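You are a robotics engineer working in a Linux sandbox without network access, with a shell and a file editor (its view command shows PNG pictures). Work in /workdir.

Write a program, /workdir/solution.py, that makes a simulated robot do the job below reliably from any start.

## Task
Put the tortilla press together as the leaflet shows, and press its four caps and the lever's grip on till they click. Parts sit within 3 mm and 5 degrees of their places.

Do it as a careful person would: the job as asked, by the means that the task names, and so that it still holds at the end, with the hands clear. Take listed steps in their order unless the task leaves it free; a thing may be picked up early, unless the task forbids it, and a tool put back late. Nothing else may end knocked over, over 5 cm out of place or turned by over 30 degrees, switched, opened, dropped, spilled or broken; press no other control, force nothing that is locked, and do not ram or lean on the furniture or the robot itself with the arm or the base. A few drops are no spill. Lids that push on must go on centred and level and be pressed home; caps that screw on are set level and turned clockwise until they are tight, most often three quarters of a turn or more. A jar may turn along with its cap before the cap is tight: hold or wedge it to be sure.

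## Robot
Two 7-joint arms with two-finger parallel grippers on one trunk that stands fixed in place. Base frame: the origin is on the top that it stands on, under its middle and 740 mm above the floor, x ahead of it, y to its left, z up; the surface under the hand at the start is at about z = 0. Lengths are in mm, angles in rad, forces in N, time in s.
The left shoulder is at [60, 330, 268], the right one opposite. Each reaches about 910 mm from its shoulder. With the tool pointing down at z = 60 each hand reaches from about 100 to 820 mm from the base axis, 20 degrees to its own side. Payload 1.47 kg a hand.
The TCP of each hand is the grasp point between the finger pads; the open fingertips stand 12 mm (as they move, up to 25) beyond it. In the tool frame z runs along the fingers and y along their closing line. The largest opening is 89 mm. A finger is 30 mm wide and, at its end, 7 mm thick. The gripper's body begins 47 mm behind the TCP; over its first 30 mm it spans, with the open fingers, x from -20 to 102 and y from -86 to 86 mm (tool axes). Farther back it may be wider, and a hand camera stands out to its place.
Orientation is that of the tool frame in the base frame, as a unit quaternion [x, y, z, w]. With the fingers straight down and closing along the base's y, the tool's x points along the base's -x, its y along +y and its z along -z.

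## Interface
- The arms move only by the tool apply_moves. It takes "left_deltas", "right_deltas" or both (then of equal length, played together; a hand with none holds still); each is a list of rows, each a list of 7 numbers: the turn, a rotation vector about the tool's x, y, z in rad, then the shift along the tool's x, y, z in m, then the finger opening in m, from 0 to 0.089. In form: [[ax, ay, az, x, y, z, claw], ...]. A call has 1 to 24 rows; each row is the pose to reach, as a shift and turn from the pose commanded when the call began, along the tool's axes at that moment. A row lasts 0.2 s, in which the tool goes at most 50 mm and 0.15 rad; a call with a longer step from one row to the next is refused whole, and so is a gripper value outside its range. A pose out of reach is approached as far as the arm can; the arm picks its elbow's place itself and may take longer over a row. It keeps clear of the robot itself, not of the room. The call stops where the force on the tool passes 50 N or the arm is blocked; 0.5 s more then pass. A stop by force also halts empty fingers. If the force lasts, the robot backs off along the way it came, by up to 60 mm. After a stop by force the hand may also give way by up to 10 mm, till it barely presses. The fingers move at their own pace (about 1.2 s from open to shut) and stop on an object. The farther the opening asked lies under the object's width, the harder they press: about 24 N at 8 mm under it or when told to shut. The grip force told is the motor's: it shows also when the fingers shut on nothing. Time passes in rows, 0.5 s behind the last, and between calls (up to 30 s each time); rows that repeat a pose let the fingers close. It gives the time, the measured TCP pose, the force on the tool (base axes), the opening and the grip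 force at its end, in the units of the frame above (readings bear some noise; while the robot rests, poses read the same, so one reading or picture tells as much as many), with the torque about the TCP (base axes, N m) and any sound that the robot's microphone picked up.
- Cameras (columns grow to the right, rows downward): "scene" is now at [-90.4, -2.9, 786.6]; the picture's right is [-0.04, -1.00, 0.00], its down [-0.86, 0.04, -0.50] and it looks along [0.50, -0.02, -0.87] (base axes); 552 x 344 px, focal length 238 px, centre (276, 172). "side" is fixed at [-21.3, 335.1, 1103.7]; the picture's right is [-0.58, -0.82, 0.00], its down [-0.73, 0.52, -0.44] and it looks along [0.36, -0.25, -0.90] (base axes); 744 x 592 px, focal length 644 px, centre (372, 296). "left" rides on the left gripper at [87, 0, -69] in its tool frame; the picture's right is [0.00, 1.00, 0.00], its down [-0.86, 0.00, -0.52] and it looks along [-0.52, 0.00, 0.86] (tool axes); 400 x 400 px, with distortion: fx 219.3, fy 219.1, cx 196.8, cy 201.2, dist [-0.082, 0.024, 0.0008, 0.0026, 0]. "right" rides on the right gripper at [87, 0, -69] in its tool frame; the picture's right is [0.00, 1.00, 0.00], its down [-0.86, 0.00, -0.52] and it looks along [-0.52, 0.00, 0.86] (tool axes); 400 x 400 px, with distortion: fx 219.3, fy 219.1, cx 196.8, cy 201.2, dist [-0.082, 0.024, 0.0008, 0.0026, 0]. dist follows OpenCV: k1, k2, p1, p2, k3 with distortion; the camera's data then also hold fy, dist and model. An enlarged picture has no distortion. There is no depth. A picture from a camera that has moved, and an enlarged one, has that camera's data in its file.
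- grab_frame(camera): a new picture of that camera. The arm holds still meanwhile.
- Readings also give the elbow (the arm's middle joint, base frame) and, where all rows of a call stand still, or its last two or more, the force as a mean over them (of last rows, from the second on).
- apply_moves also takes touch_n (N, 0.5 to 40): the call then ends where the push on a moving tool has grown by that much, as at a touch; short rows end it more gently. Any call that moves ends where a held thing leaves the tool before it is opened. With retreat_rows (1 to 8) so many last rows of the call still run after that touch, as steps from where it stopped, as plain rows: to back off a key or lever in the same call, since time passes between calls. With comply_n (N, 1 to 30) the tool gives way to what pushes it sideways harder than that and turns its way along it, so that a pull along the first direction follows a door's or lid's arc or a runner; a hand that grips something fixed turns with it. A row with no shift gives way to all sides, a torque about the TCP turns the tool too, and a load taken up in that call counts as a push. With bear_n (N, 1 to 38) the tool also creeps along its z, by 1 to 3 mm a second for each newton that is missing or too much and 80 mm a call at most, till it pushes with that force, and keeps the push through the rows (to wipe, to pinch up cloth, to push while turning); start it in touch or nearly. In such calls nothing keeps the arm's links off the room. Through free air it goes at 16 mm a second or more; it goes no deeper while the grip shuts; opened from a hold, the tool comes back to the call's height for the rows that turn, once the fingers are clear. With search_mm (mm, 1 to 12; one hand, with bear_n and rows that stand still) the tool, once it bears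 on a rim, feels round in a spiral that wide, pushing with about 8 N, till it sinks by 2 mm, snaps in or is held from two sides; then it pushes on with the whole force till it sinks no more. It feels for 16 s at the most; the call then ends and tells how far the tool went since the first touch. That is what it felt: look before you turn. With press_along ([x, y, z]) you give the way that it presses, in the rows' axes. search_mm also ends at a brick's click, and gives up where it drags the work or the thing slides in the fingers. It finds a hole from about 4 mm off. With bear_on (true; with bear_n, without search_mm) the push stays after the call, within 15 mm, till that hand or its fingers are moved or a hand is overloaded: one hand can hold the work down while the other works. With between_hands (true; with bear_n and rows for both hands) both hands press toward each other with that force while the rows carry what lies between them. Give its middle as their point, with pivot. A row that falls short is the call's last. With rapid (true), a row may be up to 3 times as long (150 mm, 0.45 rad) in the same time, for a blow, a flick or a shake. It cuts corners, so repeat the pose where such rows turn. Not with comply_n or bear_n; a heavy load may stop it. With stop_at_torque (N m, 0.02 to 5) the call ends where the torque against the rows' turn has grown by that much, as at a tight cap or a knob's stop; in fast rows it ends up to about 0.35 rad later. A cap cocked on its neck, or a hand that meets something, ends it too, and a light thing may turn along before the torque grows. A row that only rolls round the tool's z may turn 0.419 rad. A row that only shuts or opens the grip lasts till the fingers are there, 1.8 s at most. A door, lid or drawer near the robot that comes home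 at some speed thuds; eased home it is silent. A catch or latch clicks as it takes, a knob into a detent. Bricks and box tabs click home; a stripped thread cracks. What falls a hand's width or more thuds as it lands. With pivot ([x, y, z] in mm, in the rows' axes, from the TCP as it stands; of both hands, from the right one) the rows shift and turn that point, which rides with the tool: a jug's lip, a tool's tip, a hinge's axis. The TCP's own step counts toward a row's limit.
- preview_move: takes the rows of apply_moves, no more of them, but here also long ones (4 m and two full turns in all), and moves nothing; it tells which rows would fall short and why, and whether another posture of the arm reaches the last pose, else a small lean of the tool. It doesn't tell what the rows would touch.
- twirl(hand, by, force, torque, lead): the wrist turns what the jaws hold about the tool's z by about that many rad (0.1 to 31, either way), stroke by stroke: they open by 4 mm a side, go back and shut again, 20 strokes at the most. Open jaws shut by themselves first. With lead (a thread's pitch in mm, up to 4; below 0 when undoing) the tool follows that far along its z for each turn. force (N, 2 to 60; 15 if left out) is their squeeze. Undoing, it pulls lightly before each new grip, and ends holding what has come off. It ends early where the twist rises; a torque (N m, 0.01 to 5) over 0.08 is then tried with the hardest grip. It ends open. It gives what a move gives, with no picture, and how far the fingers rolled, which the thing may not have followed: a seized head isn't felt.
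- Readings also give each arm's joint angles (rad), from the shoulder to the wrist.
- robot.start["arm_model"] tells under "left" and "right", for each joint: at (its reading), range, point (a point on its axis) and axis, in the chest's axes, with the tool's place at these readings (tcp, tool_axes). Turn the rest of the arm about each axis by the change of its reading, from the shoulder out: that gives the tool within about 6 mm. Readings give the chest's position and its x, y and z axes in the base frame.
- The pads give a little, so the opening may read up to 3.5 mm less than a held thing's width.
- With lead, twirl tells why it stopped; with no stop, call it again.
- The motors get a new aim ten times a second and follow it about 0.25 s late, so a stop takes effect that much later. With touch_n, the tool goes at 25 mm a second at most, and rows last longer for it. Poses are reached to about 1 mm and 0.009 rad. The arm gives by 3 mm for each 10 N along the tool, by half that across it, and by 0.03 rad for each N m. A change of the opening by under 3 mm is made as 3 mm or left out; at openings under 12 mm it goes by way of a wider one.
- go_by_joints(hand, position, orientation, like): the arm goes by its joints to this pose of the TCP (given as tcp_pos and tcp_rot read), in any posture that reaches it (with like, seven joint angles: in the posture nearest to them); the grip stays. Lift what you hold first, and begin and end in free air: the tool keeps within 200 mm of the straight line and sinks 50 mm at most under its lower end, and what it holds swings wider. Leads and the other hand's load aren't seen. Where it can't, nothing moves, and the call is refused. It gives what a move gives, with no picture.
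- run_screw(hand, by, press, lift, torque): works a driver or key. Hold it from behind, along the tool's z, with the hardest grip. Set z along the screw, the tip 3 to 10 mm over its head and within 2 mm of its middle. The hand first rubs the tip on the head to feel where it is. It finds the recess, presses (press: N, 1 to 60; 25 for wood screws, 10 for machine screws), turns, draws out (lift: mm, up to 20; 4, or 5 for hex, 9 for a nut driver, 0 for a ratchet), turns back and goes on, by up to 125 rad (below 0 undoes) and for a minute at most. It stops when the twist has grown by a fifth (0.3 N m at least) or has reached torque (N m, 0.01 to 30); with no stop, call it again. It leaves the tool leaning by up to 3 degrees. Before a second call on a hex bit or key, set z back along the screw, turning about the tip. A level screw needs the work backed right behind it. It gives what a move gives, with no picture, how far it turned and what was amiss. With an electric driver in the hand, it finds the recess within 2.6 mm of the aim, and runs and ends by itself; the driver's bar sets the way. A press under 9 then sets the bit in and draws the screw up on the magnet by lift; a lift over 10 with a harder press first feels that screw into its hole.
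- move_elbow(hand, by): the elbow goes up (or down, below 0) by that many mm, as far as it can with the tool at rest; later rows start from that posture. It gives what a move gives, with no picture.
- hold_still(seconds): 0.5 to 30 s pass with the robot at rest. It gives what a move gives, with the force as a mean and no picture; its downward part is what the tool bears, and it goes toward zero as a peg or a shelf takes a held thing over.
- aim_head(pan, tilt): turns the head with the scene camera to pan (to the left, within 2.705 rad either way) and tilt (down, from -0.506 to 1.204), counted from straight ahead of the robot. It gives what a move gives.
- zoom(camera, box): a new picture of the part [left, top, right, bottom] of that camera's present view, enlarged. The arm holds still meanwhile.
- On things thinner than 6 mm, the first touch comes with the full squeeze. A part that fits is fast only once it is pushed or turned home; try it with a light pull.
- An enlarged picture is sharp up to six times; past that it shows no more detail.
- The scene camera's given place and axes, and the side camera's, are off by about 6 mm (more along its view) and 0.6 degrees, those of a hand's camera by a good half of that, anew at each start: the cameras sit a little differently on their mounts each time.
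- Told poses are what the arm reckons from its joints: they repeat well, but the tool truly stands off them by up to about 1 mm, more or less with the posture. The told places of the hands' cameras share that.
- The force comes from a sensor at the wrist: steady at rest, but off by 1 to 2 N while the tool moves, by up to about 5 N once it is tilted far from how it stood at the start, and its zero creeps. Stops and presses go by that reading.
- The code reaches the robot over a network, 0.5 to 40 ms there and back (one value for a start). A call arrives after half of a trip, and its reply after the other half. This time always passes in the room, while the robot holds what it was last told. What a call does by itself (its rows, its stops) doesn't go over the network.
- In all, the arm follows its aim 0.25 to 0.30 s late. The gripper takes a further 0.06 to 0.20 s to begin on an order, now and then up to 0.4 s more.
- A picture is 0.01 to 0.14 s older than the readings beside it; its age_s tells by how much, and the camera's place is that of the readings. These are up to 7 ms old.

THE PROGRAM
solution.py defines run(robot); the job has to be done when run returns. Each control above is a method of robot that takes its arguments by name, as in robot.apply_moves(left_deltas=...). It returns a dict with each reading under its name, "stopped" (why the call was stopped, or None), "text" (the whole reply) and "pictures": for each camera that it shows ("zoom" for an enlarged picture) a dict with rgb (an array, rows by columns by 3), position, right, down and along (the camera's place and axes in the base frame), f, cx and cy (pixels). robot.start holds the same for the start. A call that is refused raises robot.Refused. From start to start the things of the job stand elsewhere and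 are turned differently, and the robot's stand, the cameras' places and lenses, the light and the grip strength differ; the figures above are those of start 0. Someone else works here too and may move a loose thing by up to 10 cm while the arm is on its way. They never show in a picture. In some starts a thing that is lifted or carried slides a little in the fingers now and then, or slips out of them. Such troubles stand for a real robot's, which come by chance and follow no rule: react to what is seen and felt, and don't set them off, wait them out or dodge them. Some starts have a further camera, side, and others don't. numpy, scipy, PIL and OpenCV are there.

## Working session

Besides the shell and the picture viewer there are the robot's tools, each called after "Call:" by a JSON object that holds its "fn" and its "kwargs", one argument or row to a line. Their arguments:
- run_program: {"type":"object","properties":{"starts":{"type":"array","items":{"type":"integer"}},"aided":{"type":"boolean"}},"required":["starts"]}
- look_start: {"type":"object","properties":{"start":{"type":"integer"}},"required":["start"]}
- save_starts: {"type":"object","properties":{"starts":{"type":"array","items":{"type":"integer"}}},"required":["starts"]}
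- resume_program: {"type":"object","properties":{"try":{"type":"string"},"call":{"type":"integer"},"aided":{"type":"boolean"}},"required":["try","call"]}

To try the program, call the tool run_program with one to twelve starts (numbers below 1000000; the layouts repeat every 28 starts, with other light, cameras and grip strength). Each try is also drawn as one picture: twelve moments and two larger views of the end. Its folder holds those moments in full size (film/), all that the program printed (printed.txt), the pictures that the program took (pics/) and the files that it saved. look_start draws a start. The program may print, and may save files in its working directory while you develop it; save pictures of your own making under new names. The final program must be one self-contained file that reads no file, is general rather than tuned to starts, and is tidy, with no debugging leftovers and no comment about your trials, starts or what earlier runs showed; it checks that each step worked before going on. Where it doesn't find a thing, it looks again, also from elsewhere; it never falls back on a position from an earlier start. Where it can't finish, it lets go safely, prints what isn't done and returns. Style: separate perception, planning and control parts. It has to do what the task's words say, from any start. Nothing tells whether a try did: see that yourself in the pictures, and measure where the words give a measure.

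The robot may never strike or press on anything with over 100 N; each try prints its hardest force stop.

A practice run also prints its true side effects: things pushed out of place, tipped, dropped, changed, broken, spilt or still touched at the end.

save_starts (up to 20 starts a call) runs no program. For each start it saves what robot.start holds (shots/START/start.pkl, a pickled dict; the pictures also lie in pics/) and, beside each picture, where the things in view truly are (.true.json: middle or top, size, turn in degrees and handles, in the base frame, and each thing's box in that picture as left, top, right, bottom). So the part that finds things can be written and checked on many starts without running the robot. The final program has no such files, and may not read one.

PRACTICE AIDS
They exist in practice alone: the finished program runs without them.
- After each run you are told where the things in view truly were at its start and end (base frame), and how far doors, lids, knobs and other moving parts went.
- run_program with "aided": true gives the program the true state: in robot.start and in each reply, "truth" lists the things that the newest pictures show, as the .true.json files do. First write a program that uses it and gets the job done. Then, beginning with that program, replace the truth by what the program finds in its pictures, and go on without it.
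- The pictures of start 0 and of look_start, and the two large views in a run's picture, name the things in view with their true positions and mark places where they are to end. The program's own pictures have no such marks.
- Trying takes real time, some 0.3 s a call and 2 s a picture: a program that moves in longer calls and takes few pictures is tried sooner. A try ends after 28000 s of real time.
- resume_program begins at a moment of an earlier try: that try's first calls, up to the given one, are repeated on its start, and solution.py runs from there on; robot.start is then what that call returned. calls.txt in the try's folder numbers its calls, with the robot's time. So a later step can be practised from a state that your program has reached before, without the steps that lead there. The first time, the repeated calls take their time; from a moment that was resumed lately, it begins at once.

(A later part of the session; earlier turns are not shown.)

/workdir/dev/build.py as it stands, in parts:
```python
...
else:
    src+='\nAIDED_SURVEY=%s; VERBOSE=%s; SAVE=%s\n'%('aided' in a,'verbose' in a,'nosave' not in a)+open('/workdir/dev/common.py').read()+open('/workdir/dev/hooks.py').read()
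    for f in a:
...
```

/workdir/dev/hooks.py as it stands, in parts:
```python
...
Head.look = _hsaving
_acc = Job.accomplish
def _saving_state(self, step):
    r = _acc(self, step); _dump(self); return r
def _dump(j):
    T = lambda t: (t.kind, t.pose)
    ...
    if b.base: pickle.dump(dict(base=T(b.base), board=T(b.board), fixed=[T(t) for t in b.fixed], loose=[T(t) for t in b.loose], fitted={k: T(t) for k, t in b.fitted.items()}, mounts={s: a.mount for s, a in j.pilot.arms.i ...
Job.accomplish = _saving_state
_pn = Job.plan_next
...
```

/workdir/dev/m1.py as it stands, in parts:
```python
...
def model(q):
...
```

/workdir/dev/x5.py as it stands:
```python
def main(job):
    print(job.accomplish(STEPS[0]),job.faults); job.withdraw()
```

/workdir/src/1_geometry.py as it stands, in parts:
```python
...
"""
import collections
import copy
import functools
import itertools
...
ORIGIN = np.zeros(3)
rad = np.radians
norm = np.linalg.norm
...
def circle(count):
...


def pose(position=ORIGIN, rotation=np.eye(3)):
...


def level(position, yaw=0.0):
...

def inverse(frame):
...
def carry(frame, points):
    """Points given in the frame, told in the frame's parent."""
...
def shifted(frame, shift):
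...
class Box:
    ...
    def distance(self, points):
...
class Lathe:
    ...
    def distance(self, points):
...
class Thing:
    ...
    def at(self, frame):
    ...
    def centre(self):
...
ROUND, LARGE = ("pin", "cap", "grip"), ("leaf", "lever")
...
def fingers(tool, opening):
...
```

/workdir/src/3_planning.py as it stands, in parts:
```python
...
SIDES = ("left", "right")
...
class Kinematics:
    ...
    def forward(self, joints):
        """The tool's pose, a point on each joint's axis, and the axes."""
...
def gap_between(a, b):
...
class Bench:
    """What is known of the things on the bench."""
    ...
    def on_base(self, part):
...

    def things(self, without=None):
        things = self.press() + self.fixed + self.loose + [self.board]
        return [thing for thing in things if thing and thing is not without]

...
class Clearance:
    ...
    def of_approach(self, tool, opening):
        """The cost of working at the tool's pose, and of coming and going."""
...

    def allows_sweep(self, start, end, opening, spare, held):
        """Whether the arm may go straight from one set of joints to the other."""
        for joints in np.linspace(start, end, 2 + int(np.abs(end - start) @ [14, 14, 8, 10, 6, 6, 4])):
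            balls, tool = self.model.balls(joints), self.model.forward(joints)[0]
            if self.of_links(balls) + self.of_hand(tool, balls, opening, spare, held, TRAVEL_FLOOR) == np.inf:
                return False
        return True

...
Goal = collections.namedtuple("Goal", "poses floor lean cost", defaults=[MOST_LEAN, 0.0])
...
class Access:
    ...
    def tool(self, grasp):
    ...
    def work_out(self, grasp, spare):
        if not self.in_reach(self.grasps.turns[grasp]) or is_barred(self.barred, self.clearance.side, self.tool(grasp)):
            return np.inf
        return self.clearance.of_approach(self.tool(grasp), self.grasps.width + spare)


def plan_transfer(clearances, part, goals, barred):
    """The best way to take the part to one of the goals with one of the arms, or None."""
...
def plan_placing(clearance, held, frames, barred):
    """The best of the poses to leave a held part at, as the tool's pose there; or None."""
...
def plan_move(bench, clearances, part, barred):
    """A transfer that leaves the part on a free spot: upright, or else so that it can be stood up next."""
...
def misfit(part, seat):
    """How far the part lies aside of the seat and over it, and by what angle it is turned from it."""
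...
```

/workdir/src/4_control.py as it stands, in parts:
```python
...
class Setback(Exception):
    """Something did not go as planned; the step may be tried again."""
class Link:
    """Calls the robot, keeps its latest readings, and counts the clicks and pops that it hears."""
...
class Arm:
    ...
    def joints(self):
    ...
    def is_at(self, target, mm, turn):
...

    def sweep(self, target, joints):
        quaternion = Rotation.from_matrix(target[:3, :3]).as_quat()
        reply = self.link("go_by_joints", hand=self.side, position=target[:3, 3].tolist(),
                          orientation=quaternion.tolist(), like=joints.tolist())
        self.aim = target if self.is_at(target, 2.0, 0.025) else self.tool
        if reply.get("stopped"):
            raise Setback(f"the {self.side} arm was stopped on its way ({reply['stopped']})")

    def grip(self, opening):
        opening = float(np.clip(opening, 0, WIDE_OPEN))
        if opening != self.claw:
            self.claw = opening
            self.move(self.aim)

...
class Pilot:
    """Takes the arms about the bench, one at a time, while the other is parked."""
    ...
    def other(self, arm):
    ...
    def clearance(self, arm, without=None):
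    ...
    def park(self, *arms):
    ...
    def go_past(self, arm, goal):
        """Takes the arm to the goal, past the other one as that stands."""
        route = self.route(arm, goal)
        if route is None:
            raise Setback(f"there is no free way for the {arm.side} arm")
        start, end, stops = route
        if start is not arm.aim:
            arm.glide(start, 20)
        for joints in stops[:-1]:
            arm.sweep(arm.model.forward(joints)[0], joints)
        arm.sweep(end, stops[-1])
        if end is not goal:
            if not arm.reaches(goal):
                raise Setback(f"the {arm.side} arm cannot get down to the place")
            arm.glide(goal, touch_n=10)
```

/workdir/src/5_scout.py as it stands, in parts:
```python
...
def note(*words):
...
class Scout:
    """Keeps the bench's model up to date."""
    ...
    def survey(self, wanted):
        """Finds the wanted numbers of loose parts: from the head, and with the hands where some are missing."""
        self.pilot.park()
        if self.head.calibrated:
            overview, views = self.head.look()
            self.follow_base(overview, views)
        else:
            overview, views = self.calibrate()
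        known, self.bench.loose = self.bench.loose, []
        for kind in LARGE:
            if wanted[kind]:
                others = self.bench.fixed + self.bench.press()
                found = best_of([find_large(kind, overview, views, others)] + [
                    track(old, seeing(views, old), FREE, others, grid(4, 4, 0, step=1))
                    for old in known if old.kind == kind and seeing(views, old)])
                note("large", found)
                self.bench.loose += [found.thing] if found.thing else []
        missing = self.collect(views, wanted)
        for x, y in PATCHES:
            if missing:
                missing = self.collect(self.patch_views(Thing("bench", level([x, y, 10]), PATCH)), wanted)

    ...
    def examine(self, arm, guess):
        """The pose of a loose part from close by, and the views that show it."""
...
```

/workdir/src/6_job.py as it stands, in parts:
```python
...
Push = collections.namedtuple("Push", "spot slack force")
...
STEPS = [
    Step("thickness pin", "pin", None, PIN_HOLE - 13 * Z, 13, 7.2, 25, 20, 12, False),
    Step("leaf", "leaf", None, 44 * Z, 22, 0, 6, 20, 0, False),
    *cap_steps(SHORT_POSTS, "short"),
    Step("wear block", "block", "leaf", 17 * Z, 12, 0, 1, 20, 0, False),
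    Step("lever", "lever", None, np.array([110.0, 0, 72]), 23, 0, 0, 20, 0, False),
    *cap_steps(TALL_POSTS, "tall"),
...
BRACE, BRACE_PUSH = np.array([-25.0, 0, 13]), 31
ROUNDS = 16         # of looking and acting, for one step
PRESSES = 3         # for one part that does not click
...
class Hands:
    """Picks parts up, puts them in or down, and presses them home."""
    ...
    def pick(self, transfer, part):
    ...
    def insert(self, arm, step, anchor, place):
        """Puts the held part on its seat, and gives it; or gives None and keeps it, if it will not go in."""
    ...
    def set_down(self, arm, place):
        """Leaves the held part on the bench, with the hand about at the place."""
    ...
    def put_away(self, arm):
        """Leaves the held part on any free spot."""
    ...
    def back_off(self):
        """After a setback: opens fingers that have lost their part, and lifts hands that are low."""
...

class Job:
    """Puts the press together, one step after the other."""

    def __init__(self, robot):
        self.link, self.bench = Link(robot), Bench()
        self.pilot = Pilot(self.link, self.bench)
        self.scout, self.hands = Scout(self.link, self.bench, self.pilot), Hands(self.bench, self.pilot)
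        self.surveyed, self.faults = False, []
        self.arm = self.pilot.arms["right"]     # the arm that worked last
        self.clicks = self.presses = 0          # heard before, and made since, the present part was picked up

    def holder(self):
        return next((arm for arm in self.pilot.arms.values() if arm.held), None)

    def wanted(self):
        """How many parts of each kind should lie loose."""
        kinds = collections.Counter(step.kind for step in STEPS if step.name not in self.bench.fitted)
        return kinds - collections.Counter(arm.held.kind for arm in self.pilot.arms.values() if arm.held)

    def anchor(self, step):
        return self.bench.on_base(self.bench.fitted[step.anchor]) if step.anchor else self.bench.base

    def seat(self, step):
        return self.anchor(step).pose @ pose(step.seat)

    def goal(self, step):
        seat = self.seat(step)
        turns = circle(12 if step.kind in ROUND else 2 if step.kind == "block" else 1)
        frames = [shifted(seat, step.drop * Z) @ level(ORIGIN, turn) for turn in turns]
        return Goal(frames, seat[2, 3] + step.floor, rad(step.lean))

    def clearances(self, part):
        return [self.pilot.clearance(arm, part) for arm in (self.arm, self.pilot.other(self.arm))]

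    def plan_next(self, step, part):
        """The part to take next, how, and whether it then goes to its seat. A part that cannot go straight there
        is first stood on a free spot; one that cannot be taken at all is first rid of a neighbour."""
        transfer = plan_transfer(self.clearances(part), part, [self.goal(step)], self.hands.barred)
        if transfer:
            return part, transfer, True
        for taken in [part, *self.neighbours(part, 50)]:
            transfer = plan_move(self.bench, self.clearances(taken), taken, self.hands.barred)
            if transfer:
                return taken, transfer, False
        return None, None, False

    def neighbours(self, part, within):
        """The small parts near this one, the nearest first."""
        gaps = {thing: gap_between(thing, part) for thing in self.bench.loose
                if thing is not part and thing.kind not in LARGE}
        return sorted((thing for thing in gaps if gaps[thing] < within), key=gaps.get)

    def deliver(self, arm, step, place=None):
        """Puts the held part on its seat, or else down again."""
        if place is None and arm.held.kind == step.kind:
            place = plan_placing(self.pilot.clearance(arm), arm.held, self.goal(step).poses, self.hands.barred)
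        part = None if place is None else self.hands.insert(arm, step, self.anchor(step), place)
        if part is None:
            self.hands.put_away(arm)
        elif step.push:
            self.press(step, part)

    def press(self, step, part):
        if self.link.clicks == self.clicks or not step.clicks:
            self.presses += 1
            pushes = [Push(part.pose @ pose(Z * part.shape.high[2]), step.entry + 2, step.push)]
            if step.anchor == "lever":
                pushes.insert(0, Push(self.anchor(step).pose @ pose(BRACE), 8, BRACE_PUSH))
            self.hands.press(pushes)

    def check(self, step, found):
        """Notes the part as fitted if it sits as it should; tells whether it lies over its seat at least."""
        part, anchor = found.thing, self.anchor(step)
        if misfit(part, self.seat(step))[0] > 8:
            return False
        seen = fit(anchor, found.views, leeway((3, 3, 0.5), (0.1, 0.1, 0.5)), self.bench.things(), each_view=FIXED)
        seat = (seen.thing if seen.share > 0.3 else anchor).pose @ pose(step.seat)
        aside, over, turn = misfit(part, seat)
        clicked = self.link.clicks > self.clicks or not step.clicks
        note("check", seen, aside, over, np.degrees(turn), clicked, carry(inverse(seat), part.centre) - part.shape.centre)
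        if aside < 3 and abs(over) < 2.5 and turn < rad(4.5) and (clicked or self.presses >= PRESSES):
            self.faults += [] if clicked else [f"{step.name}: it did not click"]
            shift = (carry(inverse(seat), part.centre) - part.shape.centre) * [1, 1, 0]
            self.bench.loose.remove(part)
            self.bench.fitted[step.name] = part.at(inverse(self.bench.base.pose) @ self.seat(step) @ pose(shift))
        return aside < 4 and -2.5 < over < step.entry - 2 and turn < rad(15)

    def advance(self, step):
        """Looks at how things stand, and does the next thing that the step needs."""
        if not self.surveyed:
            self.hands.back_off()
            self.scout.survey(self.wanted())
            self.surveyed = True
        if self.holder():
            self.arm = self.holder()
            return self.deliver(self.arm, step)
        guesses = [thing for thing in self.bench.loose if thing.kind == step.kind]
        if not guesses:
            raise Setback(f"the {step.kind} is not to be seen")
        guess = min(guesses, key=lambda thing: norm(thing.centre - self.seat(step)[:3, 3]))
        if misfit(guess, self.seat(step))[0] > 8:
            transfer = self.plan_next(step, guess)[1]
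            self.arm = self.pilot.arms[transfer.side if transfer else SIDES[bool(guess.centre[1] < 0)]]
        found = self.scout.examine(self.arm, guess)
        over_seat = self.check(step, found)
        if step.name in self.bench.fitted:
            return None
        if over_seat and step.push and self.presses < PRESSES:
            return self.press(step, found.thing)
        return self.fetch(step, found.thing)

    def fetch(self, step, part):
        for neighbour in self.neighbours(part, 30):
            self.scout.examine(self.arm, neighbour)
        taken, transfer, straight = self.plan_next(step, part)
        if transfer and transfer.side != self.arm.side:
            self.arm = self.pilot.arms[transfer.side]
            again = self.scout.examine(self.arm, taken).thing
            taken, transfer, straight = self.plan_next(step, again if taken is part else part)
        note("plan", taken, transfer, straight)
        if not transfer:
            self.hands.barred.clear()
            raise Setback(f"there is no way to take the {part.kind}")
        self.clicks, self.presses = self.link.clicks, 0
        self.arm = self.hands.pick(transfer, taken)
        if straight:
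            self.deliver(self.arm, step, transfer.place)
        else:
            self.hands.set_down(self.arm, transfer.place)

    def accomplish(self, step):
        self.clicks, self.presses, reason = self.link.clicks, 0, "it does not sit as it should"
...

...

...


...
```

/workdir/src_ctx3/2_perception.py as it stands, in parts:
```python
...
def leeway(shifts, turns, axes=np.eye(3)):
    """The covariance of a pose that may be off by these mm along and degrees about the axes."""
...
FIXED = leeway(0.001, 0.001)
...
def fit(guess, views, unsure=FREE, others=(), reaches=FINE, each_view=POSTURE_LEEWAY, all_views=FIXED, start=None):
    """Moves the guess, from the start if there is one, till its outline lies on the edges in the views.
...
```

```bash
cd /workdir; python - <<'E'
s=open('src/3_planning.py').read()
s=s.replace('''        return self.clearance.of_approach(self.tool(grasp), self.grasps.width + spare)
''','''        cost = self.clearance.of_approach(self.tool(grasp), self.grasps.width + spare)
        return cost if cost == np.inf or self.clearance.lets_shut(self.tool(grasp), self.grasps.width) else np.inf
''')
s=s.replace('''    def allows_sweep(self''','''    def lets_shut(self, tool, width):
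        return all(gap_between(fingers(tool, width), thing) > 1 for thing in self.things)

    def allows_sweep(self''')
open('src/3_planning.py','w').write(s)

s=open('src/4_control.py').read()
a=s.index('    def sweep(self, target, joints):'); b=s.index('    def grip(self')
s=s[:a]+'''    def sweep(self, joints, target=None, splits=2):
        """Goes by the joints to this posture, in halves if the robot will not go all the way at once."""
        target = self.model.forward(joints)[0] if target is None else target
        quaternion = Rotation.from_matrix(target[:3, :3]).as_quat()
        try:
            reply = self.link("go_by_joints", hand=self.side, position=target[:3, 3].tolist(),
                              orientation=quaternion.tolist(), like=joints.tolist())
        except Setback:
            if not splits:
                raise
            self.sweep((self.joints + joints) / 2, None, splits - 1)
            self.sweep(joints, target, splits - 1)
            return
        self.aim = target if self.is_at(target, 2.0, 0.025) else self.tool
        if reply.get("stopped"):
            raise Setback(f"the {self.side} arm was stopped on its way ({reply['stopped']})")

'''+s[b:]
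s=s.replace('''            arm.sweep(arm.model.forward(joints)[0], joints)
        arm.sweep(end, stops[-1])
''','''            arm.sweep(joints)
        arm.sweep(stops[-1], end)
''')
open('src/4_control.py','w').write(s)

s=open('src/5_scout.py').read()
s=s.replace('''        known, self.bench.loose = self.bench.loose, []
        for kind in LARGE:
            if wanted[kind]:
''','''        known = self.bench.loose
        self.bench.loose = [thing for thing in known if thing.placed]
        for kind in LARGE:
            if wanted[kind] and all(thing.kind != kind for thing in self.bench.loose):
''')
open('src/5_scout.py','w').write(s)

s=open('src/6_job.py').read()
a=s.index('class Job:'); 
s=s[:a]+'''class Job:
    """Puts the press together, one step after the other."""

    def __init__(self, robot):
        self.link, self.bench = Link(robot), Bench()
        self.pilot = Pilot(self.link, self.bench)
        self.scout, self.hands = Scout(self.link, self.bench, self.pilot), Hands(self.bench, self.pilot)
        self.surveyed, self.faults = False, {}
        self.arm = self.pilot.arms["right"]                         # the arm that worked last
        self.clicked, self.presses = set(), collections.Counter()   # by step, since its part was picked up

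    def holder(self):
        return next((arm for arm in self.pilot.arms.values() if arm.held), None)

    def open_steps(self):
        return [step for step in STEPS if step.name not in self.bench.fitted]

    def wanted(self):
        """How many parts of each kind should lie loose."""
        kinds = collections.Counter(step.kind for step in self.open_steps())
        return kinds - collections.Counter(arm.held.kind for arm in self.pilot.arms.values() if arm.held)

    def anchor(self, step):
        return self.bench.on_base(self.bench.fitted[step.anchor]) if step.anchor else self.bench.base

    def seat(self, step):
        return self.anchor(step).pose @ pose(step.seat)

    def goal(self, step):
        seat = self.seat(step)
        turns = circle(12 if step.kind in ROUND else 2 if step.kind == "block" else 1)
        frames = [shifted(seat, step.drop * Z) @ level(ORIGIN, turn) for turn in turns]
        return Goal(frames, seat[2, 3] + step.floor, rad(step.lean))

    def clearances(self, part):
        return [self.pilot.clearance(arm, part) for arm in (self.arm, self.pilot.other(self.arm))]

    def neighbours(self, part, within):
        """The small parts near this one, the nearest first."""
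        gaps = {thing: gap_between(thing, part) for thing in self.bench.loose
                if thing is not part and thing.kind not in LARGE}
        return sorted((thing for thing in gaps if gaps[thing] < within), key=gaps.get)

    def plan_straight(self, step, part):
        return plan_transfer(self.clearances(part), part, [self.goal(step)], self.hands.barred)

    def plan_next(self, step, part):
        """The part to take next, how, and whether it then goes to its seat. A part that cannot go straight there
        is first stood on a free spot; one that cannot be taken at all is first rid of a neighbour."""
        transfer = self.plan_straight(step, part)
        if transfer:
            return part, transfer, True
        for taken in [part, *self.neighbours(part, 50)]:
            transfer = plan_move(self.bench, self.clearances(taken), taken, self.hands.barred)
            if transfer:
                return taken, transfer, False
        return None, None, False

    def fetch(self, step, part):
        for neighbour in self.neighbours(part, 30):
            self.scout.examine(self.arm, neighbour)
        taken, transfer, straight = self.plan_next(step, part)
        note("plan", taken, transfer, straight)
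        if not transfer:
            self.hands.barred.clear()
            raise Setback(f"there is no way to take the {part.kind}")
        self.clicked.discard(step.name)
        self.presses[step.name] = 0
        self.arm = self.hands.pick(transfer, taken)
        if straight:
            self.deliver(self.arm, step, transfer.place)
        else:
            self.hands.set_down(self.arm, transfer.place)

    def deliver(self, arm, step, place=None):
        """Puts the held part on its seat, or else down again."""
        if place is None and arm.held.kind == step.kind:
            place = plan_placing(self.pilot.clearance(arm), arm.held, self.goal(step).poses, self.hands.barred)
        clicks = self.link.clicks
        part = None if place is None else self.hands.insert(arm, step, self.anchor(step), place)
        if part is None:
            self.hands.put_away(arm)
        elif self.link.clicks > clicks:
            self.clicked.add(step.name)
        elif step.push:
            self.press(step, part)

    def press(self, step, part):
        pushes = [Push(part.pose @ pose(Z * part.shape.high[2]), step.entry + 2, step.push)]
        if step.anchor == "lever":
            pushes.insert(0, Push(self.anchor(step).pose @ pose(BRACE), 8, BRACE_PUSH))
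        clicks = self.link.clicks
        try:
            self.hands.press(pushes)
            self.presses[step.name] += 1
        finally:
            if self.link.clicks > clicks:
                self.clicked.add(step.name)

    def check(self, step, found):
        """Notes the part as fitted if it sits as it should; tells whether it lies over its seat at least."""
        part, anchor = found.thing, self.anchor(step)
        if misfit(part, self.seat(step))[0] > 8:
            return False
        seen = fit(anchor, found.views, leeway((3, 3, 0.5), (0.1, 0.1, 0.5)), self.bench.things(), each_view=FIXED)
        seat = (seen.thing if seen.share > 0.3 else anchor).pose @ pose(step.seat)
        aside, over, turn = misfit(part, seat)
        shift, presses = carry(inverse(seat), part.centre) - part.shape.centre, self.presses[step.name]
        home = not step.clicks or step.name in self.clicked or (presses >= 2 and over < 0.5)
        note("check", seen, aside, over, np.degrees(turn), home, shift)
        if aside < 3 and abs(over - step.rise) < 2.5 and turn < rad(4.5) and (home or presses >= PRESSES):
            if not home:
                self.faults[step.name] = "it did not click"
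            self.bench.loose.remove(part)
            frame = inverse(self.bench.base.pose) @ self.seat(step) @ pose(shift * [1, 1, 0])
            self.bench.fitted[step.name] = part.at(frame)
        return aside < 4 and -2.5 < over < step.entry - 2 and turn < rad(15)

    def advance(self, step):
        """Looks at how things stand, and does the next thing that the step needs."""
        if not self.surveyed:
            self.hands.back_off()
            self.scout.survey(self.wanted())
            self.surveyed = True
        if self.holder():
            self.arm = self.holder()
            return self.deliver(self.arm, step)
        guesses = [thing for thing in self.bench.loose if thing.kind == step.kind]
        if not guesses:
            raise Setback(f"the {step.kind} is not to be seen")
        guess = min(guesses, key=lambda thing: norm(thing.centre - self.seat(step)[:3, 3]))
        if misfit(guess, self.seat(step))[0] > 8:
            transfer = self.plan_straight(step, guess)
            self.arm = self.pilot.arms[transfer.side if transfer else SIDES[bool(guess.centre[1] < 0)]]
        found = self.scout.examine(self.arm, guess)
        over_seat = self.check(step, found)
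        if step.name in self.bench.fitted:
            return None
        if over_seat and step.push and self.presses[step.name] < PRESSES:
            return self.press(step, found.thing)
        return self.fetch(step, found.thing)

    def reopen(self, step):
        """Takes a step as not done, so that its part is looked at again."""
        if step.name in self.bench.fitted:
            self.bench.loose.append(self.bench.on_base(self.bench.fitted.pop(step.name)))
        self.clicked.discard(step.name)
        self.presses[step.name] = 0

    def withdraw(self):
        """Leaves the hands empty and clear of the work."""
        for _ in range(3):
            with contextlib.suppress(Setback):
                self.hands.back_off()
                if self.holder():
                    self.hands.put_away(self.holder())
                self.pilot.park()
                return

    def work(self):
        rounds = collections.Counter()
        while self.open_steps() and rounds[self.open_steps()[0].name] < ROUNDS:
            step, pops = self.open_steps()[0], self.link.pops
            rounds[step.name] += 1
            note("STEP", step.name)
            try:
                self.advance(step)
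            except Setback as setback:
                note("SETBACK", setback)
                self.surveyed, self.trouble = False, setback
            if self.link.pops > pops:
                for loosened in PRISED:
                    self.reopen(loosened)

    def do(self):
        self.work()
        self.withdraw()
        for step in self.open_steps():
            self.faults[step.name] = self.trouble if step is self.open_steps()[0] else "not begun"
        print("; ".join(f"Not done: {name} ({why})" for name, why in self.faults.items()) or "The press is put together.")


def run(robot):
    Job(robot).do()
'''
s=s.replace('self.surveyed, self.faults = False, {}','self.surveyed, self.faults, self.trouble = False, {}, "it does not sit as it should"')
s=s.replace('abs(over - step.rise) < 2.5','abs(over) < 2.5')
s=s.replace('np.array([110.0, 0, 72]), 23','np.array([110.0, 0, 73]), 22')
s=s.replace('''ROUNDS = 16 ''','''PRISED = STEPS[5:8]
ROUNDS = 20 ''')
open('src/6_job.py','w').write(s)

s=open('src/5_scout.py').read()
s=s.replace("self.bench.loose = [thing for thing in known if thing.placed]","self.bench.loose = [thing for thing in known if self.bench.is_on_press(thing)]")
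open('src/5_scout.py','w').write(s)
s=open('src/3_planning.py').read()
s=s.replace('''    def things(self, without=None):''','''    def is_on_press(self, thing):
        own = carry(inverse(self.base.pose), thing.centre)
        return self.base.shape.bounds.distance(own[None] * [1, 1, 0] + 30 * Z)[0] < 0 and own[2] > 25

    def things(self, without=None):''')
open('src/3_planning.py','w').write(s)
s=open('src/1_geometry.py').read()
s=s.replace('import collections\n','import collections\nimport contextlib\n')
open('src/1_geometry.py','w').write(s)
s=open('dev/hooks.py').read()
s=s.replace("""_acc = Job.accomplish
def _saving_state(self, step):
    r = _acc(self, step); _dump(self); return r
""","""_adv = Job.advance
def _saving_state(self, step):
    _dump(self); return _adv(self, step)
""").replace("Job.accomplish = _saving_state","Job.advance = _saving_state")
open('dev/hooks.py','w').write(s)
open('dev/x5.py','w').write("def main(job):\n    del STEPS[1:]; job.do()\n")
E
grep -n "Step(" src/6_job.py
```

```text
16:    return [Step(f"cap {number} on the {name} posts", "cap", None, top - CAP_DEPTH * Z, CAP_DEPTH, 0, 0, 35, 43, True)
21:    Step("thickness pin", "pin", None, PIN_HOLE - 13 * Z, 13, 7.2, 25, 20, 12, False),
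22:    Step("leaf", "leaf", None, 44 * Z, 22, 0, 6, 20, 0, False),
24:    Step("wear block", "block", "leaf", 17 * Z, 12, 0, 1, 20, 0, False),
25:    Step("lever", "lever", None, np.array([110.0, 0, 73]), 22, 0, 0, 20, 0, False),
27:    Step("grip", "grip", "lever", LEVER_PEG, 18, 0, 6, 35, 43, True),
```

```bash
cd /workdir && wc -l src/*.py && ls dev runs
```

```text
  324 src/1_geometry.py
  390 src/2_perception.py
  513 src/3_planning.py
  210 src/4_control.py
  165 src/5_scout.py
  374 src/6_job.py
 1976 total
dev:
armfit.py
base0.py
big28.pkl
big30.pkl
big34.pkl
big37.pkl
big39.pkl
big40.pkl
big42.pkl
big43.pkl
big44.pkl
big45.pkl
big47.pkl
big53.pkl
big55.pkl
big56.pkl
build.py
common.py
dry.py
fit0.py
gview.py
hooks.py
kin.py
lib.py
lib0.py
m1.pkl
m1.py
m2.py
m3.py
mm.pkl
mont.py
s1.py
s2.py
s3.py
s4.py
s5.py
s6.py
sim.py
st12.pkl
st2.pkl
st6.pkl
state_lit.py
t1.py
t2.py
t3.py
t4.py
t5.py
t6.py
t7.py
t8.py
tab.py
tab.txt
tri.py
v.png
v2.png
walls.py
x1.py
x2.py
x3.py
x4.py
x5.py

runs:
003_start1
004_start1
005_start1
006_start1
007_start1
008_start1
009_start8
010_start8
011_start8
012_start28
012_start39
013_start30
013_start34
013_start37
013_start40
013_start42
013_start43
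013_start44
013_start45
013_start47
013_start53
013_start55
013_start56
014_start8
015_start8
016_start8
017_start8
018_start12
018_start2
019_start6
020_start2
020_start6
```

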